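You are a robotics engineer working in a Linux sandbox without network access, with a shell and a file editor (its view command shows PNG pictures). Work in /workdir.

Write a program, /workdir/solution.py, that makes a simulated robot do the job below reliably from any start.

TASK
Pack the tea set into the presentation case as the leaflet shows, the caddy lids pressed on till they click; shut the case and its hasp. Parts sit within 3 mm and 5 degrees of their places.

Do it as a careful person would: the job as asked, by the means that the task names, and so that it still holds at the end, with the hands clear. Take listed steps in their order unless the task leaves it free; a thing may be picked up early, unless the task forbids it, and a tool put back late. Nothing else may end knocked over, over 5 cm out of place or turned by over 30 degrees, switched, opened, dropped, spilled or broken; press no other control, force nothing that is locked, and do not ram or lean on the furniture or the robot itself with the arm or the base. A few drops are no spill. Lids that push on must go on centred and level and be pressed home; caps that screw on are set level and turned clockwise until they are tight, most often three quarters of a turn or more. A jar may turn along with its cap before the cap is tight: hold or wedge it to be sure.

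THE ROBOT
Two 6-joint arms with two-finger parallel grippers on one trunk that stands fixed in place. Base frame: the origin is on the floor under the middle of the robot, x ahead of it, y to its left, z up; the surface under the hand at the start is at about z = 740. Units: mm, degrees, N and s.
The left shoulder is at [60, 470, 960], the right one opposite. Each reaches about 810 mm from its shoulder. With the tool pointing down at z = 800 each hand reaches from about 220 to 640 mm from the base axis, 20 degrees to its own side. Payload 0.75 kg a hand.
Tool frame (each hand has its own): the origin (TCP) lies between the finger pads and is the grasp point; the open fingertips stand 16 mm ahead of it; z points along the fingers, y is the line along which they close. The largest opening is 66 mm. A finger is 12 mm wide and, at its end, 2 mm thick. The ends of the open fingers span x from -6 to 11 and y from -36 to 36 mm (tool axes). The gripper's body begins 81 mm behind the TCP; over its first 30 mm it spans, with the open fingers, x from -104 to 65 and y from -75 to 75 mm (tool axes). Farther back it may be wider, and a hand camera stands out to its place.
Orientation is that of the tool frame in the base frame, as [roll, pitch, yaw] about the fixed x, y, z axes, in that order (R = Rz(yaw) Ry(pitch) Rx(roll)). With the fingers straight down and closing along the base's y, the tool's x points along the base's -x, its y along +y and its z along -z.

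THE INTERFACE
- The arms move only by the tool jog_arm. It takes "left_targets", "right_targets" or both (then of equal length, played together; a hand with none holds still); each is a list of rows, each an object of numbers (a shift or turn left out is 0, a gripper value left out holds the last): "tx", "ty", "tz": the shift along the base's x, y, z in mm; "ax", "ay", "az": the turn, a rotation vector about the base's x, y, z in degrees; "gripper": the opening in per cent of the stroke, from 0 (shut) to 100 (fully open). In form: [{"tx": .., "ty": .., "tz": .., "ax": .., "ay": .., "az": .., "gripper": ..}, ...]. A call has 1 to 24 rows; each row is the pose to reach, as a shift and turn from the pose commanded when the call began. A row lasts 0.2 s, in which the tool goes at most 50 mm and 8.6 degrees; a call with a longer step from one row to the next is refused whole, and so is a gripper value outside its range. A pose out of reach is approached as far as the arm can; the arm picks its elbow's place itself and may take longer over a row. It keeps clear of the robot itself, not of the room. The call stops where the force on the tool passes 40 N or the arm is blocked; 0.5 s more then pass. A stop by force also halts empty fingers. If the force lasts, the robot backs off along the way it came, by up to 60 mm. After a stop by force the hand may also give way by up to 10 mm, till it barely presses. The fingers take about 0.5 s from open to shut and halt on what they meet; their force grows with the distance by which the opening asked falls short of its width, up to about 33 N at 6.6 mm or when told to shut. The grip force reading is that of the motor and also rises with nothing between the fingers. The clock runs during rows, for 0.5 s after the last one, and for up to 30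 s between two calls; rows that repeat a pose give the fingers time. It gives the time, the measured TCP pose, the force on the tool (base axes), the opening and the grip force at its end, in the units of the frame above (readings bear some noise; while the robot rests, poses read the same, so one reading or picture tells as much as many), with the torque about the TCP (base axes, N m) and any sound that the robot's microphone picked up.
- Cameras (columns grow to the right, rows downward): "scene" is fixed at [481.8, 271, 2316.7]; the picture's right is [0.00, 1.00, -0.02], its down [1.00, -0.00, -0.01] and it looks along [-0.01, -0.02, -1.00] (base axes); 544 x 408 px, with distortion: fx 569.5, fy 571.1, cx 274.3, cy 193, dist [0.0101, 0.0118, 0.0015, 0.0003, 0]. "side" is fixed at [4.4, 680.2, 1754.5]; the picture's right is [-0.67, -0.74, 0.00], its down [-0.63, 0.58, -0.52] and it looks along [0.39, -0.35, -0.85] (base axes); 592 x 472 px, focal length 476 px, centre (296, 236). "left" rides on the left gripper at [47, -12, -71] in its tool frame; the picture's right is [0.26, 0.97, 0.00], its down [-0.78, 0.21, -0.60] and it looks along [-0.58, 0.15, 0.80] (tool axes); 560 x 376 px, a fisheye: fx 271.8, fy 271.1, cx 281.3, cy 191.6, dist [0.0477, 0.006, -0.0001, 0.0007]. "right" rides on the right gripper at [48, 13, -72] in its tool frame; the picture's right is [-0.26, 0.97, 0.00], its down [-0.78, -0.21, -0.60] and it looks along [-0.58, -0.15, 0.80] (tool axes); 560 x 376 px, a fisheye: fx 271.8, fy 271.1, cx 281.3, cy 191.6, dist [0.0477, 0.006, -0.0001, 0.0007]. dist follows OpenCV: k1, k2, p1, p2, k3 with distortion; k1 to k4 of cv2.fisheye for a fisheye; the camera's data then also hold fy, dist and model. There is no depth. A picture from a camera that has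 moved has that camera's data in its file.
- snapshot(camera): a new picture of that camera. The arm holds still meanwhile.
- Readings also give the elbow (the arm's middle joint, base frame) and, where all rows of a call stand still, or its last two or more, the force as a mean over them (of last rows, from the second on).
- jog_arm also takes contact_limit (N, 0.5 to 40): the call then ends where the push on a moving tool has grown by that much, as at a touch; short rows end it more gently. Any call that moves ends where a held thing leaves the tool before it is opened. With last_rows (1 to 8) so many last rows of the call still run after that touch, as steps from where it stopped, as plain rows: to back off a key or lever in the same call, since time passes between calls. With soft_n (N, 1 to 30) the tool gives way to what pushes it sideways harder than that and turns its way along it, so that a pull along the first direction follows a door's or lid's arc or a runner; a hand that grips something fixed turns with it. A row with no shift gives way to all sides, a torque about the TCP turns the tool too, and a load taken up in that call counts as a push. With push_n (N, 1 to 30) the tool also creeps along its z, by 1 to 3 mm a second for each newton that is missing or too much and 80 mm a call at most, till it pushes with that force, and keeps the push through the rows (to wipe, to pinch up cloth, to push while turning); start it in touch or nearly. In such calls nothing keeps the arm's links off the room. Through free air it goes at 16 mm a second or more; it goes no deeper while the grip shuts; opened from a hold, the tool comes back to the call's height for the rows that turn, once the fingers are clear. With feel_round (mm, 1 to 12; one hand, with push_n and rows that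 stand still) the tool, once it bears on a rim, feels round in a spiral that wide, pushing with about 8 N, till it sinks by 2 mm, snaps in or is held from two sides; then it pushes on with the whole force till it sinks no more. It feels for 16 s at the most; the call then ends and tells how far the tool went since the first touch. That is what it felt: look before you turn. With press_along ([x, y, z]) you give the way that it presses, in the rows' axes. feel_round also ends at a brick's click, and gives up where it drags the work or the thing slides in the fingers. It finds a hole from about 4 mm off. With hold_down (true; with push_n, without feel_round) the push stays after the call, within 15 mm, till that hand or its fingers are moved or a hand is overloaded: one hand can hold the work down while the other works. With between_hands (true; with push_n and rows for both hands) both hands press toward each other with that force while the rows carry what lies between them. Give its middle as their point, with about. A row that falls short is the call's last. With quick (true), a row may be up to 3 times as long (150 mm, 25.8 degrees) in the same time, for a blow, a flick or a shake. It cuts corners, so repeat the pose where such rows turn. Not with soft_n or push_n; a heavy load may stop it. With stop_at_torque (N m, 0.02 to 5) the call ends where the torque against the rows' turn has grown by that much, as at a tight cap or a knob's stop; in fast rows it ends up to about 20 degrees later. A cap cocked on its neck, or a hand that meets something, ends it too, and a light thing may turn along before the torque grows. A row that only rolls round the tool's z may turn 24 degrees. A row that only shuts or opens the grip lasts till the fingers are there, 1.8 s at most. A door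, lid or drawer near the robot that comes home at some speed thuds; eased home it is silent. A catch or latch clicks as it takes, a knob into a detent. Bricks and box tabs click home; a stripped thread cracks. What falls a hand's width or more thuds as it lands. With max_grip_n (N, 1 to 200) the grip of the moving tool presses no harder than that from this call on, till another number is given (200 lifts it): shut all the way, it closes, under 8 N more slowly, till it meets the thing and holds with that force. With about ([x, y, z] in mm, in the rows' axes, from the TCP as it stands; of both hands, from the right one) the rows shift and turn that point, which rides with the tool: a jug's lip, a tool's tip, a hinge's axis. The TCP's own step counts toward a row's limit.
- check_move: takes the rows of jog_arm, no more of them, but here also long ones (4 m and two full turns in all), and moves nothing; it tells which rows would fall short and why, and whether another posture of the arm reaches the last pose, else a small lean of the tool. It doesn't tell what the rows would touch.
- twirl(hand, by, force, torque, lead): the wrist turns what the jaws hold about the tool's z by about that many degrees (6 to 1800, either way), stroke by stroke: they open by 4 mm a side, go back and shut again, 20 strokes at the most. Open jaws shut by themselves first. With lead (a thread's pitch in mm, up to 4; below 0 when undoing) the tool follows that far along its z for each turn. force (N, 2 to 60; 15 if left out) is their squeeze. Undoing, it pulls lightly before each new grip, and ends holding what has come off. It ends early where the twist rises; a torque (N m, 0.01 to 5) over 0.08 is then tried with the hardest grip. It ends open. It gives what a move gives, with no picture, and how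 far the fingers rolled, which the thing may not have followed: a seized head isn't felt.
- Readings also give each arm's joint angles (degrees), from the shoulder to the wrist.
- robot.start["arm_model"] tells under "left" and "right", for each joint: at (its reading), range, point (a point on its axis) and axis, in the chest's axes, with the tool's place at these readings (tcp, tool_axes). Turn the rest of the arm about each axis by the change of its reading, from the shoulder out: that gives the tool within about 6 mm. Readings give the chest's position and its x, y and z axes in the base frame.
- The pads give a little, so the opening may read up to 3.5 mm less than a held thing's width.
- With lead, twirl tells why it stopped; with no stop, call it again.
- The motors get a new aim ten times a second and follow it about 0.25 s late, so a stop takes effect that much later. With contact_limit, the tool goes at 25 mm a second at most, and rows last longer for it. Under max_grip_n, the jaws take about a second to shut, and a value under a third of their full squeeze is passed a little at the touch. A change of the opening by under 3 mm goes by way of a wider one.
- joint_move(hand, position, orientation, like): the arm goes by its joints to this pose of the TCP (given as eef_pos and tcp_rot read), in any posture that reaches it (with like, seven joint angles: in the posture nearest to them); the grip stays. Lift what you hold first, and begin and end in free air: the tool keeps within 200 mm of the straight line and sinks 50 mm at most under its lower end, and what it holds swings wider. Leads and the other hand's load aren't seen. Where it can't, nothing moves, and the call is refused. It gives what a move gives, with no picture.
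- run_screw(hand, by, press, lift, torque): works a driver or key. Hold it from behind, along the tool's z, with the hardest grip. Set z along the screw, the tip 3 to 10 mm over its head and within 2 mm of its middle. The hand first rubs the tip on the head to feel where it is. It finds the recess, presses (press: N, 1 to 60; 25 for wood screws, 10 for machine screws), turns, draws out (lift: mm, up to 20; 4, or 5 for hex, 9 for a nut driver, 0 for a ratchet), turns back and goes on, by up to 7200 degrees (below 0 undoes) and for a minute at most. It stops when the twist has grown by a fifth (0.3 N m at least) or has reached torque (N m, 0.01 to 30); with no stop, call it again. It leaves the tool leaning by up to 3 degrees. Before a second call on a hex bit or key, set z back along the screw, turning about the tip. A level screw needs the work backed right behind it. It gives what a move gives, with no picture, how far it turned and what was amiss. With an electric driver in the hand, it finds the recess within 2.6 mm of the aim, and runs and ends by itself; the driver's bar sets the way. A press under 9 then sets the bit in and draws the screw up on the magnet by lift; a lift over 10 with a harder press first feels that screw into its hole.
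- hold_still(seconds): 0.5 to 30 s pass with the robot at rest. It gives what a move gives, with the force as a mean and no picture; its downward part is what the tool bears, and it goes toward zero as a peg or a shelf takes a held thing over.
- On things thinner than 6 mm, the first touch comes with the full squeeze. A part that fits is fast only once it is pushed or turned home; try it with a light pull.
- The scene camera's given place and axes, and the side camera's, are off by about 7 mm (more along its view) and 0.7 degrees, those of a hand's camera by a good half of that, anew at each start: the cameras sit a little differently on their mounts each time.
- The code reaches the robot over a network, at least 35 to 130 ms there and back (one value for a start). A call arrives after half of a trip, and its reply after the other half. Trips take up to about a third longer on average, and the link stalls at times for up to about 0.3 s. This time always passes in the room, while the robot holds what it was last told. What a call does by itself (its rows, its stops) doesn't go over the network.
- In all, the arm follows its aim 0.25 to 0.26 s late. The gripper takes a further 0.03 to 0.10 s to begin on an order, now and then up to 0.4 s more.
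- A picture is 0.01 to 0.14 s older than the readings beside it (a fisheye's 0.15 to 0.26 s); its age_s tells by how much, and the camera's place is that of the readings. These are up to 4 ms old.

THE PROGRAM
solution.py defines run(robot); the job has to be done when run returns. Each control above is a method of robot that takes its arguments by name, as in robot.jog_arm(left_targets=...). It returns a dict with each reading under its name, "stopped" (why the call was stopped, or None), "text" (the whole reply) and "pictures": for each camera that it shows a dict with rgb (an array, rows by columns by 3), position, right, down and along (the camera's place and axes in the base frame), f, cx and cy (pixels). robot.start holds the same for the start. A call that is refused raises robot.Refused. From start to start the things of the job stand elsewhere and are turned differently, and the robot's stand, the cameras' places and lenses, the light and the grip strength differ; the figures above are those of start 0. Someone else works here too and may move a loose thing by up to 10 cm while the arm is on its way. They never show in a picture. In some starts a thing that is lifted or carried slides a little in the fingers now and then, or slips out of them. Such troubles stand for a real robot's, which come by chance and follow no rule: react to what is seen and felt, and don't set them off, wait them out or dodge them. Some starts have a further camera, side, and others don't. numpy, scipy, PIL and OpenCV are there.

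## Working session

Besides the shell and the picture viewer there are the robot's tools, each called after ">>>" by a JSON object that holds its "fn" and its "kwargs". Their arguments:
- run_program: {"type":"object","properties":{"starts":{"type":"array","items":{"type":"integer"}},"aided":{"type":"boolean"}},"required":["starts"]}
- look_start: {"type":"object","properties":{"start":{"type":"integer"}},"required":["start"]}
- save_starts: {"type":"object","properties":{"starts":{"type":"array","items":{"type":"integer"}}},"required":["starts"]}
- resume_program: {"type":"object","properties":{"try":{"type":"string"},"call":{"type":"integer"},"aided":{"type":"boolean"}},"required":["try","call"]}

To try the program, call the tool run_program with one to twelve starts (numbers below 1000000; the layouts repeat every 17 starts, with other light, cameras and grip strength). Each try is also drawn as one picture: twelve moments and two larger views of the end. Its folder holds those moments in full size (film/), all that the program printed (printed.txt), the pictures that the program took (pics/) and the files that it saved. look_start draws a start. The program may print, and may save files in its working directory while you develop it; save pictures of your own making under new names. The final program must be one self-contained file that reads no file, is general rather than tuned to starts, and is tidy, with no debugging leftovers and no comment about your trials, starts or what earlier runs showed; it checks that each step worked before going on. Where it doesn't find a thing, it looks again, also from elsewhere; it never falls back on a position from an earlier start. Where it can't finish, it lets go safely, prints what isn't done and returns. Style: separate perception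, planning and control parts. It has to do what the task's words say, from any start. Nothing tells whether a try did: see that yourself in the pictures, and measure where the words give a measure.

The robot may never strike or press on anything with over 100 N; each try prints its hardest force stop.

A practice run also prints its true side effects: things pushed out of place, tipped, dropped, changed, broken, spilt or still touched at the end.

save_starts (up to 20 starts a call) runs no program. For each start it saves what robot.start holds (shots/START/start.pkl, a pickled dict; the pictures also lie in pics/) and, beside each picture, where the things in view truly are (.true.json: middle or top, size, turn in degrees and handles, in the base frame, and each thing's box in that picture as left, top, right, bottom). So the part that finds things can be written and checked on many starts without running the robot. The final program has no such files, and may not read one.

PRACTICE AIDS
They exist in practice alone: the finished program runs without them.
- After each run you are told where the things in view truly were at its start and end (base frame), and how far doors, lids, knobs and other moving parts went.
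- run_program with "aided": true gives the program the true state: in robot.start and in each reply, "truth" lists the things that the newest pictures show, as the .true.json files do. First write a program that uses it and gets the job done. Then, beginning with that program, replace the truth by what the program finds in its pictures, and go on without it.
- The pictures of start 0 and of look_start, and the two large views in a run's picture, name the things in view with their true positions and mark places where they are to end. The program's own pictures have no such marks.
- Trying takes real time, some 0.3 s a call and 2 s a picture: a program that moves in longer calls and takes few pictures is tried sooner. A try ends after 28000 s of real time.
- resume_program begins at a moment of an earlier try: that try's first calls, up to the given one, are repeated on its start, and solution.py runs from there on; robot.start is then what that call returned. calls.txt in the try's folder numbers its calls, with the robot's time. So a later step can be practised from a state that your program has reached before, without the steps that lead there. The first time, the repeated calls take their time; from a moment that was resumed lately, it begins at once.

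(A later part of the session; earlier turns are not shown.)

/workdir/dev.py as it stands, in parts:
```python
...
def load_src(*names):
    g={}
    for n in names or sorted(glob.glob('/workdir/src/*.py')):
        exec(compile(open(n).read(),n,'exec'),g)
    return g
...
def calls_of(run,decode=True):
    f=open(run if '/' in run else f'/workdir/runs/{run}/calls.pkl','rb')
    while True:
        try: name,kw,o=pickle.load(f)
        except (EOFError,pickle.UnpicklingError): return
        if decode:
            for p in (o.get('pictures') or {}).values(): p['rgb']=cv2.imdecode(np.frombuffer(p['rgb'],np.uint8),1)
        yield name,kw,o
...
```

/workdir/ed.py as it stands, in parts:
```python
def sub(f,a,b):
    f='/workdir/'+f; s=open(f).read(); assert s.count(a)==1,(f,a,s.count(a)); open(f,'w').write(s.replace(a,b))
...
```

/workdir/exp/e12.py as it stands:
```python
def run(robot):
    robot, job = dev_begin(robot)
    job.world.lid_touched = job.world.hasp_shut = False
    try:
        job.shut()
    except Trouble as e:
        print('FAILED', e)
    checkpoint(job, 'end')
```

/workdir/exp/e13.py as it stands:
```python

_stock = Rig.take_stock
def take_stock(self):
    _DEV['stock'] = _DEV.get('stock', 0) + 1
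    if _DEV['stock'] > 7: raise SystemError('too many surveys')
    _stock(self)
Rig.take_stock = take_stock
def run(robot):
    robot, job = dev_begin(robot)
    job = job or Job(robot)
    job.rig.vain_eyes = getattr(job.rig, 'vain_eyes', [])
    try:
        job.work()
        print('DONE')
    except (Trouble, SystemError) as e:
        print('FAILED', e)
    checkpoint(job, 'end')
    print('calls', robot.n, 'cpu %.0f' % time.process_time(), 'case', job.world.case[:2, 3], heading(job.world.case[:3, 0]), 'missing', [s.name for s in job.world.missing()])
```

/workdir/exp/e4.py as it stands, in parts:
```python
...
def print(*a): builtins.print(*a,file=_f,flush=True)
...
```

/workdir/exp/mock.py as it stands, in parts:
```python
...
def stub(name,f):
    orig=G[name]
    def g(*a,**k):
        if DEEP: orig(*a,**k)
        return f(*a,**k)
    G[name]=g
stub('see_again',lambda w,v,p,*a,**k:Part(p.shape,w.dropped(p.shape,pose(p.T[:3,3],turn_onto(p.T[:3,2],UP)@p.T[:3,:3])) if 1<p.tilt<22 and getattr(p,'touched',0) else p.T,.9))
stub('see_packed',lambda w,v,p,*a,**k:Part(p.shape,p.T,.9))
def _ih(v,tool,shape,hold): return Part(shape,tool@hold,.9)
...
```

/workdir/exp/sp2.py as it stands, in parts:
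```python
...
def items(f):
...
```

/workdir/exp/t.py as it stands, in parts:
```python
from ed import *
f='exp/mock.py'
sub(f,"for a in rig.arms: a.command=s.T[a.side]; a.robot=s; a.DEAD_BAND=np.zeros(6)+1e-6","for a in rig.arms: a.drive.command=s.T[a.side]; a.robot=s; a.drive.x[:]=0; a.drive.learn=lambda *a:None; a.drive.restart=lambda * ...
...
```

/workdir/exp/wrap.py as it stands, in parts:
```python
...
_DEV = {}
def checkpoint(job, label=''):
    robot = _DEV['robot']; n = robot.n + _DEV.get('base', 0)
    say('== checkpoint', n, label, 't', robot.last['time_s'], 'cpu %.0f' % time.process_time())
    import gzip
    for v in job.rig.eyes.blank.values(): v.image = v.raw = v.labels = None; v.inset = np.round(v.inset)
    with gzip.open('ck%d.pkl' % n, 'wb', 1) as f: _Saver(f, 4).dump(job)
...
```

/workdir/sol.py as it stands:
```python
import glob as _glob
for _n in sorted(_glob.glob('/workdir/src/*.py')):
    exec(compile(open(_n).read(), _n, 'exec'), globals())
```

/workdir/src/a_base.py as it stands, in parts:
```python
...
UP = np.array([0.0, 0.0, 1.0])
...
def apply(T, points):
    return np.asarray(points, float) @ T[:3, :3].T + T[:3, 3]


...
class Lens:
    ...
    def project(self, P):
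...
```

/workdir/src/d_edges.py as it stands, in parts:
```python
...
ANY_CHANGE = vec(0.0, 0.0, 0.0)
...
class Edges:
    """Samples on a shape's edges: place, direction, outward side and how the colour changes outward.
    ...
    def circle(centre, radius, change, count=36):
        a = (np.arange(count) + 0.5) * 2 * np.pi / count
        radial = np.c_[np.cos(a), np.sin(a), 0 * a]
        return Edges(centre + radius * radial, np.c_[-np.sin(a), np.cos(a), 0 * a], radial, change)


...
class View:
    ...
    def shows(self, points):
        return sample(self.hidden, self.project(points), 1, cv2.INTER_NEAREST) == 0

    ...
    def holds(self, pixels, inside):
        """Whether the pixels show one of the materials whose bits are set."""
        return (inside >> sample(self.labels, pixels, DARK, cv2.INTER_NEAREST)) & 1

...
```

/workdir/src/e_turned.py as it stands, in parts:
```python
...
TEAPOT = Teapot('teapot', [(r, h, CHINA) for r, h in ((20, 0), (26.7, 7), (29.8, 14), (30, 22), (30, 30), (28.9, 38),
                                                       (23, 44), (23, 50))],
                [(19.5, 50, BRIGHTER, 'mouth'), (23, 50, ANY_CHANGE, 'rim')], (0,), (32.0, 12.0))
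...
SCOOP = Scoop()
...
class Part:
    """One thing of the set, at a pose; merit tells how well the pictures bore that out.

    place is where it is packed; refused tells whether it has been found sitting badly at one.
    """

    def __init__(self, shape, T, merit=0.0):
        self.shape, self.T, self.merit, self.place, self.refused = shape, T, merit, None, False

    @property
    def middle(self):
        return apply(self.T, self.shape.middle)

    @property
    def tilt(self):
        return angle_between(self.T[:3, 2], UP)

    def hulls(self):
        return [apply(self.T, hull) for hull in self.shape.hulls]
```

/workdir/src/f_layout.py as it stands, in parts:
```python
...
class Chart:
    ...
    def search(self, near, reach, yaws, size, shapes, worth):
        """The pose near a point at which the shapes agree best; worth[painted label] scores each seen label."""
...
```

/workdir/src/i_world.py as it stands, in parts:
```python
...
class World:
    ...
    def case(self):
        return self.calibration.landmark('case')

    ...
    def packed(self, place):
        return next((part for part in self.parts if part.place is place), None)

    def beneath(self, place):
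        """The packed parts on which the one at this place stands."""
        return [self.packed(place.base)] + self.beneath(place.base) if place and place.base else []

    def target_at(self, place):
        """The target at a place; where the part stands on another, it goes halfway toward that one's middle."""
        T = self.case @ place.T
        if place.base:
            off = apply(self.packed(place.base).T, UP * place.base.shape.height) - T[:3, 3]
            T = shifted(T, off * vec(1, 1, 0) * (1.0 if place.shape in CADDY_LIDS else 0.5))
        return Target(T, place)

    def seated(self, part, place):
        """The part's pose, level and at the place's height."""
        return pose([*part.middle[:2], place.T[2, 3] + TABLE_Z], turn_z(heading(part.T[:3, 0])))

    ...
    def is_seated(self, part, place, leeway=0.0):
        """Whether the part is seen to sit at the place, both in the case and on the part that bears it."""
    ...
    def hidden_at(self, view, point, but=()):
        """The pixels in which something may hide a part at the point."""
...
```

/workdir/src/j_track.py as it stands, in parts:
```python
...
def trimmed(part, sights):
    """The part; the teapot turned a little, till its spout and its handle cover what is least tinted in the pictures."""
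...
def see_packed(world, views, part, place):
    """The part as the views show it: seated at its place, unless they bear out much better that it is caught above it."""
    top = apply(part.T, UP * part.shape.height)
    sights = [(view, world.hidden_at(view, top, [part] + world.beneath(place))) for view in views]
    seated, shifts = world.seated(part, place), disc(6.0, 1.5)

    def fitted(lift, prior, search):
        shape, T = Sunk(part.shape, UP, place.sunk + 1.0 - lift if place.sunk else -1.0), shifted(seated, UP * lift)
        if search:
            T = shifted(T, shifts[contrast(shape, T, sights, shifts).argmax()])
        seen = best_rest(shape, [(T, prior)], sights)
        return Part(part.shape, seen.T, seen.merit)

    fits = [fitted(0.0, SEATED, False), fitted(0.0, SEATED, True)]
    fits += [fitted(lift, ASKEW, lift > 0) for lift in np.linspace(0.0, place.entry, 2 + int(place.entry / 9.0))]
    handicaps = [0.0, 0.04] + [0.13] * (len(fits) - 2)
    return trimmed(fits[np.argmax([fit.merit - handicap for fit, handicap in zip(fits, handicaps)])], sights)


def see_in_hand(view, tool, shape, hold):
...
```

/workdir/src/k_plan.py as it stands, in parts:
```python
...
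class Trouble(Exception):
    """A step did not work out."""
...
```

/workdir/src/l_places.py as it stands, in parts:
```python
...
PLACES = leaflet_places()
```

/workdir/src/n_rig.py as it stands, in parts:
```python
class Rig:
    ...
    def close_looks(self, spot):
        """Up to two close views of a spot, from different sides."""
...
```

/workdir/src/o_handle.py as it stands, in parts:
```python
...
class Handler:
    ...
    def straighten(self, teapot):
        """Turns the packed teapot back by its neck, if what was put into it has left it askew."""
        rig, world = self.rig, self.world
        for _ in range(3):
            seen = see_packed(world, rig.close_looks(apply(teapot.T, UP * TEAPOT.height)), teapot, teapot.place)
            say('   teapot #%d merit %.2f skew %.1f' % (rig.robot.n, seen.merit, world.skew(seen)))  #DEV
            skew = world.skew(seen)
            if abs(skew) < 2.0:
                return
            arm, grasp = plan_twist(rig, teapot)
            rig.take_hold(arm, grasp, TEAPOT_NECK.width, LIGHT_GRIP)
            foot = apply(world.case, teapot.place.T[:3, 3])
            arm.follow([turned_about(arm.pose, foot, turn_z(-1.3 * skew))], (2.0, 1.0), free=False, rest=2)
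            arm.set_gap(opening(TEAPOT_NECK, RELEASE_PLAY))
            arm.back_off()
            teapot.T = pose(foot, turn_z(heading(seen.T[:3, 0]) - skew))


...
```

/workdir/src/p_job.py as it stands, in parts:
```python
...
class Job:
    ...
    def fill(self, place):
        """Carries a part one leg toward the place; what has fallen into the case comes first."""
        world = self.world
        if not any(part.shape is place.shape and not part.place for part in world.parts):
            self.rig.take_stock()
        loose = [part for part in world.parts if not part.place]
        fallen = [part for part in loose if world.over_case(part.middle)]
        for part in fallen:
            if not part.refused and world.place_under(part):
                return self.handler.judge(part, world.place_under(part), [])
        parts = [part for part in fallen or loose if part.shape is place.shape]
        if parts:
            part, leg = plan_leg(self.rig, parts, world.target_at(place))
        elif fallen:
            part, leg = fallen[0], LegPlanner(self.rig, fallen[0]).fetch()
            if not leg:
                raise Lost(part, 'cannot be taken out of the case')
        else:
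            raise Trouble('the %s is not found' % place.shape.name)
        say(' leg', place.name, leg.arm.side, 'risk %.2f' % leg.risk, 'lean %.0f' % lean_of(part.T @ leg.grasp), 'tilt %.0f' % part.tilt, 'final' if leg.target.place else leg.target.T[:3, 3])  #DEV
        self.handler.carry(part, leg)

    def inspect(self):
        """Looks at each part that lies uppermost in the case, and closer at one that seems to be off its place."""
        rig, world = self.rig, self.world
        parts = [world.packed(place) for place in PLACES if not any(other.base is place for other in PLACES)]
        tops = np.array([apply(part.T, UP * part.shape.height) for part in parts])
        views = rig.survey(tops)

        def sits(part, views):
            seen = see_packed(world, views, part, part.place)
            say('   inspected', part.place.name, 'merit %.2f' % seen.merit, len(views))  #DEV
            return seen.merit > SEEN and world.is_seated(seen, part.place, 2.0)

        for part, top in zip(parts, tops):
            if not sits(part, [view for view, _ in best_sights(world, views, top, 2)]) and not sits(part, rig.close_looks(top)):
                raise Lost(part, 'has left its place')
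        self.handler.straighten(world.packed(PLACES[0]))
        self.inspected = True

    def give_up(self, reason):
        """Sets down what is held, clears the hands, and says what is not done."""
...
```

```bash
cd /workdir && cat > exp/sp5.py <<'EOF'
from sp2 import *
import collections
D=collections.defaultdict(list); E=collections.defaultdict(list)
def share(v,p):
    s=p.shape; pts=apply(p.T,Edges.circle(UP*(s.height-3),0.5*s.profile[-1,0],ANY_CHANGE,12).point); ok=v.shows(pts)
    return v.holds(v.project(pts),s.skins[-1])[ok].mean() if ok.any() else -1
for f in 'ab':
  for run,i,W,v,part,place,true in items('/tmp/sp_%s.pkl'%f):
    if any(b is None for b in W.beneath(place)) or part.shape is SCOOP: continue
    part.T=W.seated(part,place); E[part.shape.name].append(share(v,part))
    top=next((p for p in PLACES if p.base is place),None)
    if top: D[top.shape.name].append(share(v,Part(top.shape,W.case@top.T)))
np.set_printoptions(precision=2)
for k,v in D.items(): print('absent',k,np.sort(v)[-6:],np.sort(v)[:3])
for k,v in E.items(): print('there',k,np.sort(v)[:8])
EOF
./py exp/sp5.py
```

```text
absent infuser [1. 1. 1. 1. 1. 1.] [0.58 0.67 0.67]
absent sieve [1. 1. 1. 1. 1. 1.] [1. 1. 1.]
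absent teapot lid [0. 0. 0. 0. 0. 0.] [0. 0. 0.]
absent red lid [0. 0. 0. 0. 0. 0.] [0. 0. 0.]
absent green lid [0. 0. 0. 0. 0. 0.] [0. 0. 0.]
absent cup [0. 0. 0. 0. 0. 0.] [0. 0. 0.]
there teapot [0.5  0.67 0.67 0.83 0.92 1.   1.   1.  ]
there pitcher [1. 1. 1. 1. 1. 1. 1. 1.]
there infuser [1. 1. 1. 1. 1. 1. 1. 1.]
there sieve [1. 1. 1. 1. 1. 1. 1. 1.]
there teapot lid [0.58 0.58 0.67 0.67 0.67 0.75 0.75 0.75]
there red caddy [0.83 1.   1.   1.   1.   1.   1.   1.  ]
there green caddy [1. 1. 1. 1. 1. 1. 1. 1.]
there red lid [1. 1. 1. 1. 1. 1. 1. 1.]
there green lid [1. 1. 1. 1. 1. 1. 1. 1.]
there saucer [1. 1. 1. 1. 1. 1. 1. 1.]
there cup [1. 1. 1. 1. 1. 1. 1. 1.]
```

```bash
cd /workdir && cat > /tmp/p.py <<'EOF'
from ed import *
sub('src/j_track.py','''    return trimmed(fits[np.argmax([fit.merit - handicap for fit, handicap in zip(fits, handicaps)])], sights)

''','''    best = fits[np.argmax([fit.merit - handicap for fit, handicap in zip(fits, handicaps)])]
    if place.base and not has_its_top(best, views):
        best.merit = 0.0
    return trimmed(best, sights)


def has_its_top(part, views):
    """Whether the middle of a round part's top is of its material, which tells it from the rim of what would bear it."""
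    shape = part.shape
    points = apply(part.T, Edges.circle(UP * (shape.height - 3.0), 0.5 * shape.profile[-1, 0], ANY_CHANGE, 12).point)
    shares = [view.holds(view.project(points), shape.skins[-1]).mean() for view in views if view.shows(points).all()]
    return max(shares, default=1.0) > 0.2

''')
sub('src/p_job.py','''            raise Trouble('the %s is not found' % place.shape.name)
''','''            return self.find_at(place)
''')
sub('src/p_job.py','''    def inspect(self):''','''    def find_at(self, place):
        """Looks whether a part that is found nowhere else has dropped right into its place."""
        world, part = self.world, Part(place.shape, self.world.case @ place.T)
        seen = see_packed(world, self.rig.close_looks(part.top), part, place)
        if seen.merit < 0.6 or not world.is_seated(seen, place, 3.0):
            raise Trouble('the %s is not found' % place.shape.name)
        world.parts.append(seen)

    def inspect(self):''')
sub('src/e_turned.py','''    @property
    def tilt(self):''','''    @property
    def top(self):
        return apply(self.T, UP * self.shape.height)

    @property
    def tilt(self):''')
import re,glob
for f in glob.glob('src/*.py'):
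    s=open(f).read(); t=re.sub(r'apply\((\w+)\.T, UP \* \1\.shape\.height\)',r'\1.top',s)
    if t!=s: open(f,'w').write(t); print(f)
sub('src/o_handle.py','apply(teapot.T, UP * TEAPOT.height)','teapot.top')
sub('src/i_world.py','apply(self.packed(place.base).T, UP * place.base.shape.height)','self.packed(place.base).top')
sub('src/j_track.py','''    top = part.top
    sights = [(view, world.hidden_at(view, top,''','''    sights = [(view, world.hidden_at(view, part.top,''')
sub('exp/mock.py',"stub('see_packed',lambda w,v,p,*a,**k:Part(p.shape,p.T,.9))","stub('see_packed',lambda w,v,p,*a,**k:Part(p.shape,p.T,.9))")
EOF
./py /tmp/p.py; grep -n "\.top\b" src/*.py | cut -c1-170; (./py exp/mock.py 0 > /tmp/a.txt 2>&1 & ./py exp/mock.py deep 3 > /tmp/b.txt 2>&1; wait); tail -4 /tmp/a.txt /tmp/b.txt; grep -c "!!" /tmp/a.txt /tmp/b.txt
```

```text
src/j_find.py
src/j_track.py
src/e_turned.py
src/o_handle.py
src/p_job.py
src/e_turned.py:211:        return self.top
src/i_world.py:137:            off = self.packed(place.base).top - T[:3, 3]
src/j_find.py:128:        top = max([TABLE_Z + INSERT_TOP] + [part.top[2] for part in world.parts
src/j_track.py:49:    sights = [(view, world.hidden_at(view, part.top, [part] + world.beneath(place))) for view in views]
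src/o_handle.py:191:            views = views + self.rig.close_looks(part.top)
src/o_handle.py:207:            seen = see_packed(world, rig.close_looks(teapot.top), teapot, teapot.place)
src/p_job.py:103:        seen = see_packed(world, self.rig.close_looks(part.top), part, place)
src/p_job.py:112:        tops = np.array([part.top for part in parts])
/tmp/a.txt:0
/tmp/b.txt:0tail: option used in invalid context -- 4
```

```bash
cd /workdir && sed -i '211s/return self.top/return apply(self.T, UP * self.shape.height)/' src/e_turned.py && (./py exp/mock.py 0 > /tmp/a.txt 2>&1 & ./py exp/mock.py deep 3 > /tmp/b.txt 2>&1; wait); tail -n 4 /tmp/a.txt /tmp/b.txt; grep -c "!!" /tmp/a.txt /tmp/b.txt
```

```text
==> /tmp/a.txt <==
 leg scoop left risk 0.39 lean 0 tilt 0 final
 lid left lean 50 40
 hasp left lean 42
calls 521 cpu 71

==> /tmp/b.txt <==
 leg scoop right risk 0.66 lean 4 tilt 6 final
 lid left lean 80 40
 hasp left lean 42
calls 511 cpu 45
/tmp/a.txt:0
/tmp/b.txt:0
```

```bash
cd /workdir && python3 - <<'EOF'
s=open('exp/e13.py').read()
s=s.replace("""    except (Trouble, SystemError) as e:
        print('FAILED', e)
""","""    except Trouble as e:
        print('FAILED', e); checkpoint(job, 'giving up'); _DEV['stock'] = 0
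        job.give_up(e)
    except SystemError as e:
        print('FAILED', e)
""")
open('exp/e13.py','w').write(s)
EOF
./build exp/rec.py exp/wrap.py exp/e13.py
```

```text
3631 solution.py
```

>>> {"fn": "run_program", "kwargs": {"starts": [52,53,55,57,58,66], "aided": true}}

```text
start 52: the program ran to its end; ended at 1414 s after 790 calls; force stops 0; side effects: none; picture: runs/039_start52/film.png
truly, at the start (base frame, mm): presentation case middle [555.0, 80.0, 762.0], turned -13.0 degrees; teapot middle [444.0, 446.0, 773.0], turned -3.0 degrees; infuser middle [291.0, 316.0, 764.0], turned 53.0 degrees; teapot lid middle [568.0, 570.0, 752.0], turned 3.0 degrees; pitcher middle [555.0, 395.0, 773.0], turned 172.0 degrees; tea sieve middle [466.0, 360.0, 757.0], turned -124.0 degrees; red caddy middle [581.0, 461.0, 777.0], turned 5.0 degrees; green caddy middle [389.0, 310.0, 777.0], turned 172.0 degrees; bamboo saucer middle [280.0, -289.0, 752.0], turned -88.0 degrees; flowered cup middle [463.0, -97.0, 760.0], turned 158.0 degrees; bamboo saucer middle [429.0, -257.0, 755.0], turned 161.0 degrees; flowered cup middle [615.0, -284.0, 765.0], turned -9.0 degrees; bamboo saucer middle [309.0, 145.0, 747.0], turned -135.0 degrees; flowered cup middle [711.0, -183.0, 757.0], turned -163.0 degrees; bamboo saucer middle [383.0, -342.0, 755.0], turned -178.0 degrees; flowered cup middle [407.0, -441.0, 757.0], turned 106.0 degrees
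truly, at the end (base frame, mm): presentation case middle [475.0, 60.0, 762.0], turned -92.0 degrees; teapot middle [533.0, 149.0, 774.0], turned -91.0 degrees; infuser middle [533.0, 147.0, 785.0], turned -57.0 degrees; teapot lid middle [532.0, 147.0, 808.0], turned 164.0 degrees; pitcher middle [530.0, 45.0, 777.0], turned 121.0 degrees; tea sieve middle [529.0, 46.0, 801.0], turned -107.0 degrees; red caddy middle [530.0, -16.0, 781.0], turned 143.0 degrees; green caddy middle [529.0, -66.0, 781.0], turned 22.0 degrees; bamboo saucer middle [453.0, 23.0, 779.0], turned 158.0 degrees; flowered cup middle [456.0, 171.0, 793.0], turned -39.0 degrees; bamboo saucer middle [455.0, 97.0, 779.0], turned -140.0 degrees; flowered cup middle [453.0, 24.0, 793.0], turned 30.0 degrees; bamboo saucer middle [457.0, 171.0, 779.0], turned -169.0 degrees; flowered cup middle [455.0, 96.0, 793.0], turned -139.0 degrees; bamboo saucer middle [452.0, -51.0, 779.0], turned -160.0 degrees; flowered cup middle [451.0, -53.0, 793.0], turned 154.0 degrees
turning the case toward the robot: the saucer is not where it was
packing the saucer 3: the saucer is not where it was
checking the parts: the teapot lid has left its place
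packing the teapot lid: the teapot lid is not found
packing the teapot lid: the teapot lid is not found
packing the teapot lid: the teapot lid is not found
FAILED too many surveys
calls 790 cpu 158 case [479.8  57.8] -91.21232428378028 missing ['teapot lid']

start 53: the program ran to its end; ended at 1809 s after 1014 calls; force stops 0; side effects: none; picture: runs/039_start53/film.png
truly, at the start (base frame, mm): presentation case middle [589.0, 68.0, 762.0], turned 10.0 degrees; teapot middle [469.0, 587.0, 765.0], turned -178.0 degrees; infuser middle [483.0, 262.0, 764.0], turned 94.0 degrees; teapot lid middle [292.0, 313.0, 760.0], turned -73.0 degrees; pitcher middle [331.0, 576.0, 765.0], turned -131.0 degrees; tea sieve middle [322.0, 172.0, 749.0], turned 132.0 degrees; red caddy middle [584.0, 303.0, 777.0], turned -26.0 degrees; green caddy middle [293.0, 379.0, 777.0], turned 95.0 degrees; bamboo saucer middle [551.0, -339.0, 755.0], turned 54.0 degrees; flowered cup middle [335.0, -46.0, 757.0], turned -35.0 degrees; bamboo saucer middle [296.0, -313.0, 755.0], turned 132.0 degrees; flowered cup middle [529.0, -445.0, 757.0], turned -9.0 degrees; bamboo saucer middle [514.0, -177.0, 755.0], turned 8.0 degrees; flowered cup middle [330.0, -222.0, 765.0], turned -14.0 degrees; bamboo saucer middle [447.0, -333.0, 755.0], turned 143.0 degrees; flowered cup middle [714.0, -213.0, 757.0], turned 158.0 degrees
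truly, at the end (base frame, mm): presentation case middle [471.0, 46.0, 762.0], turned -90.0 degrees; teapot middle [527.0, 136.0, 774.0], turned -91.0 degrees; infuser middle [526.0, 135.0, 785.0], turned 10.0 degrees; teapot lid middle [525.0, 134.0, 808.0], turned -152.0 degrees; pitcher middle [527.0, 34.0, 777.0], turned -143.0 degrees; tea sieve middle [527.0, 35.0, 801.0], turned 77.0 degrees; red caddy middle [527.0, -26.0, 781.0], turned 149.0 degrees; green caddy middle [528.0, -78.0, 781.0], turned -72.0 degrees; bamboo saucer middle [450.0, 11.0, 779.0], turned 90.0 degrees; flowered cup middle [449.0, 157.0, 793.0], turned -41.0 degrees; bamboo saucer middle [450.0, -63.0, 779.0], turned 140.0 degrees; flowered cup middle [449.0, 11.0, 793.0], turned 70.0 degrees; bamboo saucer middle [451.0, 157.0, 779.0], turned 112.0 degrees; flowered cup middle [450.0, -63.0, 793.0], turned 4.0 degrees; bamboo saucer middle [451.0, 84.0, 779.0], turned -119.0 degrees; flowered cup middle [451.0, 86.0, 793.0], turned -163.0 degrees
packing the cup 4: the cup cannot be taken as it lies
checking the parts: the teapot lid has left its place
packing the teapot lid: the teapot lid is not found
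packing the teapot lid: the teapot lid is not found
packing the teapot lid: the teapot lid is not found
FAILED too many surveys
calls 1014 cpu 323 case [485.8  48.5] -90.13209011397241 missing ['teapot lid']

start 55: the program ran to its end; ended at 655 s after 374 calls; force stops 0; side effects: case infuser on the floor; picture: runs/039_start55/film.png
truly, at the start (base frame, mm): presentation case middle [544.0, 14.0, 762.0], turned -87.0 degrees; teapot middle [355.0, 380.0, 773.0], turned 176.0 degrees; infuser middle [329.0, 175.0, 756.0], turned -148.0 degrees; teapot lid middle [659.0, 247.0, 760.0], turned 9.0 degrees; pitcher middle [468.0, 525.0, 765.0], turned -10.0 degrees; tea sieve middle [359.0, 91.0, 749.0], turned -154.0 degrees; red caddy middle [450.0, 220.0, 777.0], turned -176.0 degrees; green caddy middle [448.0, 361.0, 777.0], turned -180.0 degrees; bamboo saucer middle [342.0, -76.0, 747.0], turned 111.0 degrees; flowered cup middle [311.0, -163.0, 759.0], turned -117.0 degrees; bamboo saucer middle [479.0, -322.0, 755.0], turned -110.0 degrees; flowered cup middle [698.0, -421.0, 759.0], turned 57.0 degrees; bamboo saucer middle [452.0, -207.0, 755.0], turned 177.0 degrees; flowered cup middle [607.0, -259.0, 765.0], turned 98.0 degrees; bamboo saucer middle [544.0, -474.0, 747.0], turned -44.0 degrees; flowered cup middle [348.0, -295.0, 765.0], turned -81.0 degrees
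truly, at the end (base frame, mm): presentation case middle [492.0, 24.0, 762.0], turned -90.0 degrees; teapot middle [547.0, 116.0, 774.0], turned -90.0 degrees; infuser middle [439.0, 832.0, 20.0], turned 132.0 degrees; teapot lid middle [659.0, 247.0, 760.0], turned 9.0 degrees; pitcher middle [548.0, 12.0, 777.0], turned -145.0 degrees; tea sieve middle [330.0, 101.0, 749.0], turned -165.0 degrees; red caddy middle [450.0, 220.0, 777.0], turned -176.0 degrees; green caddy middle [448.0, 361.0, 777.0], turned 180.0 degrees; bamboo saucer middle [342.0, -76.0, 747.0], turned 111.0 degrees; flowered cup middle [311.0, -163.0, 759.0], turned -117.0 degrees; bamboo saucer middle [479.0, -322.0, 755.0], turned -110.0 degrees; flowered cup middle [698.0, -421.0, 759.0], turned 57.0 degrees; bamboo saucer middle [452.0, -207.0, 755.0], turned 177.0 degrees; flowered cup middle [607.0, -259.0, 765.0], turned 98.0 degrees; bamboo saucer middle [544.0, -474.0, 747.0], turned -44.0 degrees; flowered cup middle [348.0, -295.0, 765.0], turned -81.0 degrees
turning the case toward the robot: the sieve has slipped out of the fingers
packing the infuser: the infuser has slipped out of the fingers
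packing the infuser: the infuser is not found
packing the infuser: the infuser is not found
packing the infuser: the infuser is not found
packing the infuser: the infuser is not found
FAILED packing the infuser has failed
Not done: the infuser is not packed; the sieve is not packed; the teapot lid is not packed; the red caddy is not packed; the green caddy is not packed; the red lid is not packed; the green lid is not packed; the saucer 1 is not packed; the saucer 2 is not packed; the saucer 3 is not packed; the saucer 4 is not packed; the cup 1 is not packed; the cup 2 is not packed; the cup 3 is not packed; the cup 4 is not packed; the scoop is not packed; the lid is not shut; the hasp is not shut.
calls 374 cpu 89 case [495.8  21.6] -89.97894155282155 missing ['infuser']

start 57: the program ran to its end; ended at 628 s after 341 calls; force stops 0; side effects: case sieve broken; picture: runs/039_start57/film.png
truly, at the start (base frame, mm): presentation case middle [566.0, 143.0, 762.0], turned 175.0 degrees; teapot middle [445.0, 588.0, 773.0], turned -163.0 degrees; infuser middle [428.0, 456.0, 764.0], turned -47.0 degrees; teapot lid middle [516.0, 371.0, 760.0], turned 2.0 degrees; pitcher middle [616.0, 381.0, 773.0], turned 14.0 degrees; tea sieve middle [351.0, 479.0, 757.0], turned -91.0 degrees; red caddy middle [447.0, 385.0, 777.0], turned 16.0 degrees; green caddy middle [617.0, 453.0, 777.0], turned -100.0 degrees; bamboo saucer middle [369.0, -102.0, 755.0], turned -6.0 degrees; flowered cup middle [487.0, -137.0, 765.0], turned 10.0 degrees; bamboo saucer middle [360.0, -188.0, 755.0], turned 152.0 degrees; flowered cup middle [374.0, -283.0, 765.0], turned -149.0 degrees; bamboo saucer middle [592.0, -314.0, 755.0], turned 75.0 degrees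; flowered cup middle [603.0, -112.0, 765.0], turned 145.0 degrees; bamboo saucer middle [546.0, -230.0, 755.0], turned 107.0 degrees; flowered cup middle [722.0, -201.0, 757.0], turned 136.0 degrees
truly, at the end (base frame, mm): presentation case middle [474.0, 134.0, 762.0], turned -88.0 degrees; teapot middle [525.0, 226.0, 774.0], turned -88.0 degrees; infuser middle [526.0, 225.0, 785.0], turned 161.0 degrees; teapot lid middle [516.0, 371.0, 760.0], turned 2.0 degrees; pitcher middle [528.0, 123.0, 777.0], turned -116.0 degrees; tea sieve middle [-8258.0, 22549.0, -60005.0], turned -27.0 degrees; red caddy middle [447.0, 385.0, 777.0], turned 16.0 degrees; green caddy middle [617.0, 453.0, 777.0], turned -100.0 degrees; bamboo saucer middle [369.0, -102.0, 755.0], turned -6.0 degrees; flowered cup middle [487.0, -137.0, 765.0], turned 10.0 degrees; bamboo saucer middle [360.0, -188.0, 755.0], turned 152.0 degrees; flowered cup middle [374.0, -283.0, 765.0], turned -149.0 degrees; bamboo saucer middle [592.0, -314.0, 755.0], turned 75.0 degrees; flowered cup middle [603.0, -112.0, 765.0], turned 145.0 degrees; bamboo saucer middle [546.0, -230.0, 755.0], turned 107.0 degrees; flowered cup middle [722.0, -201.0, 757.0], turned 136.0 degrees
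packing the sieve: the sieve has slipped out of the fingers
packing the sieve: the sieve is not found
packing the sieve: the sieve is not found
packing the sieve: the sieve is not found
packing the sieve: the sieve is not found
FAILED packing the sieve has failed
Not done: the sieve is not packed; the teapot lid is not packed; the red caddy is not packed; the green caddy is not packed; the red lid is not packed; the green lid is not packed; the saucer 1 is not packed; the saucer 2 is not packed; the saucer 3 is not packed; the saucer 4 is not packed; the cup 1 is not packed; the cup 2 is not packed; the cup 3 is not packed; the cup 4 is not packed; the scoop is not packed; the lid is not shut; the hasp is not shut.
calls 341 cpu 70 case [475.1 137.5] -88.30459288755097 missing ['sieve']

start 58: the program ran to its end; ended at 1599 s after 874 calls; force stops 0; side effects: none; picture: runs/039_start58/film.png
truly, at the start (base frame, mm): presentation case middle [551.0, 23.0, 762.0], turned 21.0 degrees; teapot middle [312.0, 347.0, 773.0], turned -179.0 degrees; infuser middle [295.0, 175.0, 759.0], turned 28.0 degrees; teapot lid middle [301.0, 115.0, 752.0], turned 34.0 degrees; pitcher middle [333.0, 489.0, 769.0], turned 39.0 degrees; tea sieve middle [587.0, 526.0, 749.0], turned -126.0 degrees; red caddy middle [468.0, 358.0, 777.0], turned -55.0 degrees; green caddy middle [537.0, 277.0, 777.0], turned 105.0 degrees; bamboo saucer middle [294.0, -20.0, 747.0], turned -131.0 degrees; flowered cup middle [441.0, -273.0, 765.0], turned 95.0 degrees; bamboo saucer middle [432.0, -180.0, 755.0], turned -5.0 degrees; flowered cup middle [270.0, -354.0, 760.0], turned -131.0 degrees; bamboo saucer middle [716.0, -321.0, 747.0], turned -174.0 degrees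; flowered cup middle [531.0, -303.0, 765.0], turned 88.0 degrees; bamboo saucer middle [372.0, -436.0, 754.0], turned 165.0 degrees; flowered cup middle [325.0, -229.0, 765.0], turned -146.0 degrees
truly, at the end (base frame, mm): presentation case middle [472.0, 18.0, 762.0], turned -89.0 degrees; teapot middle [526.0, 111.0, 774.0], turned -89.0 degrees; infuser middle [525.0, 108.0, 785.0], turned -178.0 degrees; teapot lid middle [524.0, 107.0, 808.0], turned -64.0 degrees; pitcher middle [528.0, 7.0, 777.0], turned -92.0 degrees; tea sieve middle [529.0, 7.0, 801.0], turned 174.0 degrees; red caddy middle [528.0, -55.0, 781.0], turned -105.0 degrees; green caddy middle [530.0, -106.0, 781.0], turned -58.0 degrees; bamboo saucer middle [449.0, 130.0, 779.0], turned -117.0 degrees; flowered cup middle [444.0, 86.0, 804.0], turned 115.0 degrees; bamboo saucer middle [449.0, 55.0, 779.0], turned 14.0 degrees; flowered cup middle [452.0, -94.0, 793.0], turned 120.0 degrees; bamboo saucer middle [452.0, -19.0, 779.0], turned -126.0 degrees; flowered cup middle [482.0, 17.0, 799.0], turned 44.0 degrees; bamboo saucer middle [453.0, -94.0, 779.0], turned -134.0 degrees; flowered cup middle [447.0, 132.0, 793.0], turned -100.0 degrees
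packing the teapot: the teapot cannot be set down as it is held
packing the red caddy: the red caddy is not where it was
packing the scoop: the scoop is not seen where it was set down
packing the scoop: the scoop is not found
packing the scoop: the scoop is not found
packing the scoop: the scoop is not found
packing the scoop: the scoop is not found
FAILED packing the scoop has failed
Not done: the scoop is not packed; the lid is not shut; the hasp is not shut.
calls 874 cpu 168 case [476.2  20.8] -88.79643144725068 missing ['scoop']

start 66: the program ran to its end; ended at 1191 s after 672 calls; force stops 0; side effects: none; picture: runs/039_start66/film.png
truly, at the start (base frame, mm): presentation case middle [622.0, 218.0, 762.0], turned -19.0 degrees; teapot middle [351.0, 570.0, 773.0], turned 34.0 degrees; infuser middle [476.0, 544.0, 764.0], turned 95.0 degrees; teapot lid middle [635.0, 439.0, 760.0], turned -101.0 degrees; pitcher middle [386.0, 372.0, 765.0], turned -11.0 degrees; tea sieve middle [649.0, 719.0, 749.0], turned -121.0 degrees; red caddy middle [569.0, 496.0, 777.0], turned -156.0 degrees; green caddy middle [495.0, 466.0, 777.0], turned 64.0 degrees; bamboo saucer middle [374.0, 240.0, 747.0], turned 64.0 degrees; flowered cup middle [660.0, -52.0, 765.0], turned -87.0 degrees; bamboo saucer middle [671.0, -163.0, 755.0], turned 129.0 degrees; flowered cup middle [323.0, -19.0, 757.0], turned -164.0 degrees; bamboo saucer middle [420.0, -1.0, 755.0], turned -159.0 degrees; flowered cup middle [554.0, -251.0, 757.0], turned 93.0 degrees; bamboo saucer middle [373.0, 108.0, 747.0], turned 6.0 degrees; flowered cup middle [379.0, -184.0, 765.0], turned -166.0 degrees
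truly, at the end (base frame, mm): presentation case middle [476.0, 221.0, 762.0], turned -87.0 degrees; teapot middle [527.0, 314.0, 774.0], turned -86.0 degrees; infuser middle [528.0, 312.0, 785.0], turned -56.0 degrees; teapot lid middle [527.0, 311.0, 808.0], turned 16.0 degrees; pitcher middle [531.0, 211.0, 777.0], turned -74.0 degrees; tea sieve middle [532.0, 211.0, 801.0], turned 166.0 degrees; red caddy middle [535.0, 151.0, 781.0], turned 129.0 degrees; green caddy middle [539.0, 98.0, 781.0], turned -4.0 degrees; bamboo saucer middle [450.0, 331.0, 779.0], turned 91.0 degrees; flowered cup middle [453.0, 255.0, 793.0], turned 3.0 degrees; bamboo saucer middle [456.0, 183.0, 779.0], turned 65.0 degrees; flowered cup middle [449.0, 332.0, 793.0], turned -124.0 degrees; bamboo saucer middle [454.0, 256.0, 779.0], turned -51.0 degrees; flowered cup middle [461.0, 108.0, 793.0], turned 73.0 degrees; bamboo saucer middle [461.0, 108.0, 779.0], turned 16.0 degrees; flowered cup middle [457.0, 183.0, 793.0], turned -83.0 degrees
packing the saucer 2: the saucer cannot be reached as it was seen
DONE
calls 672 cpu 146 case [483.1 225.9] -87.75883599650548 missing []
```

```bash
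cd /workdir; for r in 039_start55 039_start57; do echo == $r; grep -B9 -A3 "slipped" runs/$r/log.txt | cut -c1-330; done; cat src/k_plan.py
```

```text
== 039_start55
  stock [('cup', np.float64(0.64), array([ 606., -264.,  765.]), 0), ('cup', np.float64(0.62), array([ 347., -297.,  765.]), 0), ('cup', np.float64(0.69), array([ 311., -169.,  766.]), 65)] unsure 3 spots 3 missing ['cup', 'cup', 'cup']
  stock [('cup', np.float64(0.67), array([ 346., -298.,  765.]), 0), ('cup', np.float64(0.58), array([ 310., -165.,  759.]), 63), ('cup', np.float64(0.78), array([ 606., -265.,  765.]), 0)] unsure 0 spots 0 missing []
== checkpoint 43 turning the case toward the robot t 102.3 cpu 32
 way [(550.0, 10.0, -87), (494.0, 15.0, -87)] ['sieve']
   hover #46 sieve merit 0.90 d [-0.9  0.5 -0.2  0.   0.   0. ] tilt 0.0 {'c': '231/238', 'l': '16/17', 'r': '14/16'} 
   hover #48 sieve merit 0.82 d [ 0.6 -1.4 -0.2 -0.  -0.   3.3] tilt 0.0 {'c': '47/51', 'l': '12/13'} 
   reached [ 0.   1.4 -0. ]
   grip [-0.3  2.  -0. ] gap 53.5 width 55.6
   call 53 jog_arm {'stopped': 'stopped in row 4 (left hand): the held thing left the tool; the commanded pose is now the measured one'}
!! trouble: the sieve has slipped out of the fingers 
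   case seen [(83040, 100.0)]
  stock [('sieve', np.float64(0.77), array([357.,  92., 750.]), 0)] unsure 0 spots 1 missing []
== checkpoint 86 turning the case toward the robot t 178.8 cpu 43
--
   judged [0.1 0.3 0.8] tilt 0.2 turned 0.0 aside 0.3 raised 0.8 astride 0.0
== checkpoint 177 packing the infuser t 320.1 cpu 56
 leg infuser left risk 0.27 lean 10 tilt 0 final
   hover #179 infuser merit 0.88 d [-0.9 -0.3 -0.3  0.   0.   1.5] tilt 0.0 {'c': '86/90', 'l': '24/25'} 
   hover #181 infuser merit 0.84 d [-0.1 -0.3 -0.2  0.  -0.   0. ] tilt 0.0 {'c': '41/43', 'l': '19/20'} 
   reached [-1.   1.5 -0.7]
   grip [-0.9 -0.   0.2] gap 44.0 width 45.82608695652174
   put risk 0.09
   call 188 jog_arm {'stopped': 'stopped in row 8 (left hand): the held thing left the tool; the commanded pose is now the measured one', 'heard': 'thud, thud'}
!! trouble: the infuser has slipped out of the fingers 
   call 189 jog_arm {'heard': 'thud'}
   case seen [(76880, 100.0)]
  stock [] unsure 0 spots 1 missing ['infuser']
== 039_start57
   judged [-0.6  0.5  0.2] tilt 0.2 turned 0.0 aside 0.8 raised 0.2 astride 0.9
== checkpoint 123 packing the sieve t 225.1 cpu 33
 leg sieve left risk 0.20 lean 0 tilt 0 final
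   hover #126 sieve merit 0.86 d [-0.6 -0.3  0.3 -0.   0.  -6.8] tilt 0.0 {'c': '5/6', 'l': '50/52'} 
   hover #128 sieve merit 0.84 d [ 0.1 -0.   0.5 -0.  -0.  -2.7] tilt 0.0 {'l': '47/49'} 
   reached [-0.4 -0.6 -0.8]
   grip [-0.1 -1.3 -0.4] gap 55.4 width 55.6
   put risk 0.08
   call 136 jog_arm {'stopped': 'stopped in row 9 (left hand): the held thing left the tool; the commanded pose is now the measured one', 'heard': 'crash'}
!! trouble: the sieve has slipped out of the fingers 
   case seen [(89496, 100.0)]
  stock [] unsure 0 spots 2 missing ['sieve']
  stock [] unsure 0 spots 0 missing ['sieve']

# ======================================================================
# Planning: room for the arm, routes and viewpoints
# ======================================================================

FULL_GAP = 66.0
FAR = 40.0


class Trouble(Exception):
    """A step did not work out."""


class Lost(Trouble):
    """A part is no longer where it was thought to be."""

    def __init__(self, part, how):
        super().__init__('the %s %s' % (part.shape.name, how))
        self.part = part


def between(a, b, shift_step, turn_step):
    """Poses on the straight way from a to b, without a."""
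    d = difference(b, a)
    count = max(1, math.ceil(max(norm(d[:3]) / shift_step, norm(d[3:]) / turn_step)))
    return [moved(a, d * i / count) for i in range(1, count + 1)]


def are_alike(poses, T):
    """Which of the poses lie within a hand's width and some 25 degrees of T."""
    return (np.linalg.norm(poses[:, :3, 3] - T[:3, 3], axis=1) < 100.0) & (np.sum(poses[:, :3, :3] * T[:3, :3], (1, 2)) > 2.8)


def room_of(points, radii, solids):
    """For each row of balls, the least distance to the solids, up to FAR."""
    room = np.full(points.shape[:-1], FAR)
    radii = np.broadcast_to(radii, room.shape)
    reach = FAR + radii.max()
    low, high = points.min(1) - reach, points.max(1) + reach
    for solid in solids:
        near = np.flatnonzero(np.all((low < solid.high) & (high > solid.low), 1))
        if len(near):
            room[near] = np.minimum(room[near], solid.distance(apply(solid.to_own, points[near])) - radii[near])
    return room.min(1)


def arm_room(linkage, poses, balls, solids):
    """The room that the arm, and the balls that ride with its tool, have at each pose; far below 0 out of reach."""
    poses = np.reshape(poses, (-1, 4, 4))
    angles, spare = linkage.solve(poses)
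    room = np.full(len(poses), -1000.0)
    within = spare > 0
    if within.any():
        hand = balls[:, :3] @ np.swapaxes(poses[within, :3, :3], 1, 2) + poses[within, None, :3, 3]
        room[within] = np.minimum(room_of(*linkage.balls(angles[within]), solids), room_of(hand, balls[:, 3], solids))
    return room


def swing(linkage, a, b, pace=(34.0, 6.7)):
    """Poses from a to b, without a, as the joints turn together; they lie at most a pace (mm, degrees) apart."""
    begin, end = linkage.solve(np.array([a, b]))[0]
    shares = np.linspace(0.0, 1.0, 41)
    poses = linkage.tool(begin + shares[:, None] * (end - begin))
    steps = np.array([difference(second, first) for first, second in zip(poses, poses[1:])])
    paces = np.max([np.linalg.norm(steps[:, :3], axis=1) / pace[0], np.linalg.norm(steps[:, 3:], axis=1) / pace[1],
                    np.full(40, np.abs(end - begin).max() / 40 / 8.0) + 1e-6], 0)
    total = np.r_[0.0, np.cumsum(paces)]
    shares = np.interp(np.linspace(0.0, total[-1], math.ceil(total[-1]) + 1)[1:], total, shares)
    return list(linkage.tool(begin + shares[:, None] * (end - begin)))


def raised(linkage, T, level, pull):
    """The pose lifted to the level and drawn toward the shoulder, by more where it would be out of reach."""
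    inward = -bearing(linkage.azimuth(T[:3, 3]))
    for more in range(0, 200, 15):
        via = shifted(T, UP * max(level - T[2, 3], 0.0) + inward * (pull + more))
        if linkage.solve(via)[1] > 0.5:
            return via
    return T


def detours(linkage, start, goal):
    """The corners of ways between two poses, the lowest and straightest first.

    The last ones swing inward before the arm stretches or folds, which takes the elbow round things at its side.
    """
    def swung(T, azimuth):
        return turned_about(T, linkage.shoulder, turn_z(azimuth - linkage.azimuth(T[:3, 3])))

    lowest, inward = min(start[2, 3], goal[2, 3]), -np.sign(linkage.shoulder[1])
    options = [(lift, pulls) for lift in (0, 20, 45, 70, 100, 140, 190, 250, 310)
               for pulls in ((0, 0), (70, 70), (0, 110), (110, 0), (160, 160))]
    options.sort(key=lambda option: option[0] + 0.6 * sum(option[1]))
    for swerve in (None, 0.0, 15.0, 30.0, 45.0):
        for lift, pulls in options:
            ends = [raised(linkage, T, lowest + lift, pull) if lift or pull else T for T, pull in zip((start, goal), pulls)]
            if swerve is None:
                yield ends
            elif not any(pulls):
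                azimuth = inward * (max(inward * linkage.azimuth(T[:3, 3]) for T in ends) + swerve)
                yield [ends[0], swung(ends[0], azimuth), swung(ends[1], azimuth), ends[1]]


def plan_route(linkage, start, goal, balls, solids, margin):
    """The lowest way between two poses that keeps the margin, or as much of it as its ends allow; or None."""
    end_room = arm_room(linkage, [start, goal], balls, solids)
    if end_room[1] < -100:
        return None
    end_room[0] = max(end_room[0], -100)
    for corners in detours(linkage, start, goal):
        first, last, pairs = corners[0], corners[-1], list(zip(corners, corners[1:]))
        poses = np.array(between(start, first, 15.0, 6.0) + [T for pair in pairs for T in swing(linkage, *pair, (25.0, 8.0))]
                         + between(last, goal, 15.0, 6.0))
        from_ends = np.array([np.linalg.norm(poses[:, :3, 3] - T[:3, 3], axis=1) for T in (start, goal)])
        needed = np.minimum(margin, np.min(end_room[:, None] + 0.15 * from_ends, 0) - 1.0)
        room = arm_room(linkage, poses, balls, solids)
        if end_room[0] <= -100:
            room[from_ends[0] < 20.0] = FAR
        if np.all(room > np.maximum(needed, -50.0)):
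            swings = [T for pair in pairs for T in swing(linkage, *pair) + [pair[1]] * (pair[1] is not goal)]
            return [first] * (2 if first is not start else 0) + swings + [goal] * (last is not goal)
    return None


def sight_quality(world, blank, cameras, points):
    """How well each camera pose shows each point (0 to 1); blank is a view that tells which pixels are hidden."""
    eyes = cameras[:, :3, 3]
    offsets = points - eyes[:, None]
    distance = np.linalg.norm(offsets, axis=-1)
    free = sample(blank.inset, blank.lens.project(offsets @ cameras[:, :3, :3]), 0.0)
    quality = np.clip(free * distance / blank.lens.f[0] / 35.0, 0, 1) * np.clip(330.0 / distance, 0, 1) ** 2
    quality *= np.clip((-offsets[..., 2] / distance - 0.5) / 0.2, 0, 1)
    return quality * ~world.behind_case(eyes, points)


def viewpoints(linkage):
    """Poses of the tool from which its camera looks down at the table."""
    poses = [pose(linkage.shoulder * vec(1, 1, 0) + distance * bearing(azimuth) + height * UP,
                  tool_axes(azimuth, lean, roll))
             for distance, lean in ((240, -8), (310, 0), (380, 0), (450, 0), (520, 5), (590, 15))
             for azimuth in range(-75, 76, 10) for height in (930.0, 1000.0) for roll in (0, -55, 55)]
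    return np.array([T for T in poses if T[0, 3] > 220])


def close_viewpoints(linkage, spot):
    """Poses of the tool from which its camera has a close view of the spot."""
    return np.array([pose(spot, tool_axes(linkage.azimuth(spot) + skew, lean)) @ pose(vec(25.0, 0.0, -110.0))
                     for skew in range(-120, 121, 30) for lean in (0, 20, 40, 55)])
```

```bash
cd /workdir && cat > exp/sl.py <<'EOF'
"all slips: where the hand was"
from mk import *
np.set_printoptions(precision=0,suppress=True,linewidth=200)
for f in sorted(glob.glob('runs/*/log.txt')):
    txt=open(f).read()
    if 'held thing left' not in txt: continue
    run=f.split('/')[1]; C=[c for c in calls_of(run,False) if c[0]!='note']
    import re
    for m in re.finditer(r"call (\d+) jog_arm (.*held thing left.*)\n(.*)",txt):
        i=int(m[1]); name,k,o=C[i]; side='left' if 'left_targets' in k else 'right'; rows=k[side+'_targets']
        j=i-1
        while not (C[j][0]=='jog_arm' and 'max_grip_n' in C[j][1]) and j>0: j-=1
        g=np.array(C[j][2][side+'_eef_pos']); p=np.array(o[side+'_eef_pos']); row=int(re.search(r'row (\d+)',m[2])[1])
        v=np.diff([[0,0,0]]+[[r['tx'],r['ty'],r['tz']] for r in rows],axis=0)
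        print(run,i,m[3][16:32],'calls since grip',i-j,'row %d/%d'%(row,len(rows)),'grip at',g,'moved',p-g,'step',v[max(row-2,0)],'t %.1f'%(o['time_s']-C[j][2]['time_s']),'force',C[j][1].get('max_grip_n'),o.get('heard'))
EOF
./py exp/sl.py
```

```text
016_start9 99 user merit 0.34  calls since grip 11 row 3/6 grip at [441. 195. 794.] moved [  80. -119.   34.] step [-3.  7. 12.] t 14.7 force 20.0 None
021_start6 52 teapot has slipp calls since grip 3 row 11/24 grip at [440. 592. 791.] moved [  30. -126.   93.] step [ 0. -4.  0.] t 9.8 force 20.0 thud
023_start4 153 saucer has slipp calls since grip 2 row 7/12 grip at [333.   3. 762.] moved [55. 12. 56.] step [28. 10.  0.] t 3.4 force 20.0 None
025_start0 693   2.1 69.8  1.   calls since grip 1 row 24/24 grip at [ 636.  196. 1018.] moved [-267.  -17. -138.] step [ -6.  -1. -13.] t 5.6 force 20.0 thud
025_start1 488  -0.5 65.4 -0.3  calls since grip 1 row 24/24 grip at [ 616.    4. 1032.] moved [-266.    8. -151.] step [ -6.   0. -14.] t 5.8 force 20.0 thud
025_start2 557 scoop has slippe calls since grip 2 row 8/23 grip at [ 411. -167.  774.] moved [-13.  29.  77.] step [-6. 13.  0.] t 3.5 force 20.0 None
025_start2 595 scoop has slippe calls since grip 2 row 3/23 grip at [ 426. -172.  774.] moved [ 2.  0. 44.] step [-0. -1. 29.] t 2.5 force 20.0 None
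025_start2 673  -3.  65.5  0.3  calls since grip 1 row 24/24 grip at [ 636.   57. 1024.] moved [-271.    1. -146.] step [ -6.  -0. -13.] t 5.8 force 20.0 thud
025_start3 578 6   2.8 121.     calls since grip 1 row 21/24 grip at [ 622.    4. 1024.] moved [-238.    4.  -95.] step [ -8.  -0. -12.] t 4.7 force 20.0 thud
025_start7 523   0.6 65.4  0.2  calls since grip 1 row 24/24 grip at [ 626.    8. 1018.] moved [-275.    2. -149.] step [ -6.  -0. -13.] t 5.8 force 20.0 thud
026_start1 22 .2 [ 1.   0.4  0 calls since grip 16 row 4/4 grip at [ 616.    3. 1032.] moved [-266.   10. -151.] step [ -5.   0. -14.] t 13.1 force 20.0 thud
027_start1 16 2.4 -1.9  0.  -0 calls since grip 11 row 5/5 grip at [ 620.    4. 1030.] moved [-258.    6. -157.] step [ -5.   0. -13.] t 10.6 force 32.0 thud
031_start13 530 1.2  2.4 -0.3  0 calls since grip 11 row 5/5 grip at [ 611.   73. 1025.] moved [-268.    6. -154.] step [ -5.   0. -13.] t 10.0 force 32.0 thud
031_start4 109 infuser has slip calls since grip 1 row 4/4 grip at [332. 172. 782.] moved [ 2. -1. 26.] step [-0.  0.  8.] t 2.3 force 20.0 None
038_start4 187 red caddy has sl calls since grip 2 row 9/19 grip at [452. 218. 793.] moved [-77.  17.  56.] step [  3. -32.   2.] t 3.8 force 32.0 None
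038_start4 493 saucer has slipp calls since grip 2 row 8/21 grip at [ 547. -475.  763.] moved [-20.  99.  97.] step [-10.  31.  -0.] t 3.7 force 12.0 None
038_start41 95 teapot has slipp calls since grip 2 row 8/21 grip at [316. 350. 792.] moved [ 58. -39.  73.] step [ 20. -16.   2.] t 4.6 force 20.0 None
038_start47 357 saucer has slipp calls since grip 2 row 8/19 grip at [274.  47. 762.] moved [37. -7. 62.] step [13. -2.  0.] t 4.6 force 12.0 None
038_start49 668 cup has slipped  calls since grip 2 row 8/21 grip at [455. 212. 812.] moved [ 34. -22.  50.] step [14. -7. -2.] t 3.5 force 12.0 None
038_start6 363 saucer has slipp calls since grip 1 row 5/5 grip at [460. 230. 798.] moved [-0.  0. 30.] step [-0.  0.  8.] t 2.4 force 12.0 None
039_start55 53 sieve has slippe calls since grip 1 row 4/4 grip at [360.  92. 767.] moved [ 1. -0. 26.] step [-0.  0.  8.] t 2.2 force 12.0 None
039_start55 188 infuser has slip calls since grip 2 row 8/24 grip at [332. 172. 784.] moved [ 29. -12.  87.] step [10. -5.  0.] t 3.6 force 12.0 thud, thud
039_start57 136 sieve has slippe calls since grip 2 row 9/24 grip at [355. 481. 773.] moved [-25. -29.  75.] step [ 14. -10.   3.] t 3.9 force 12.0 crash
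```

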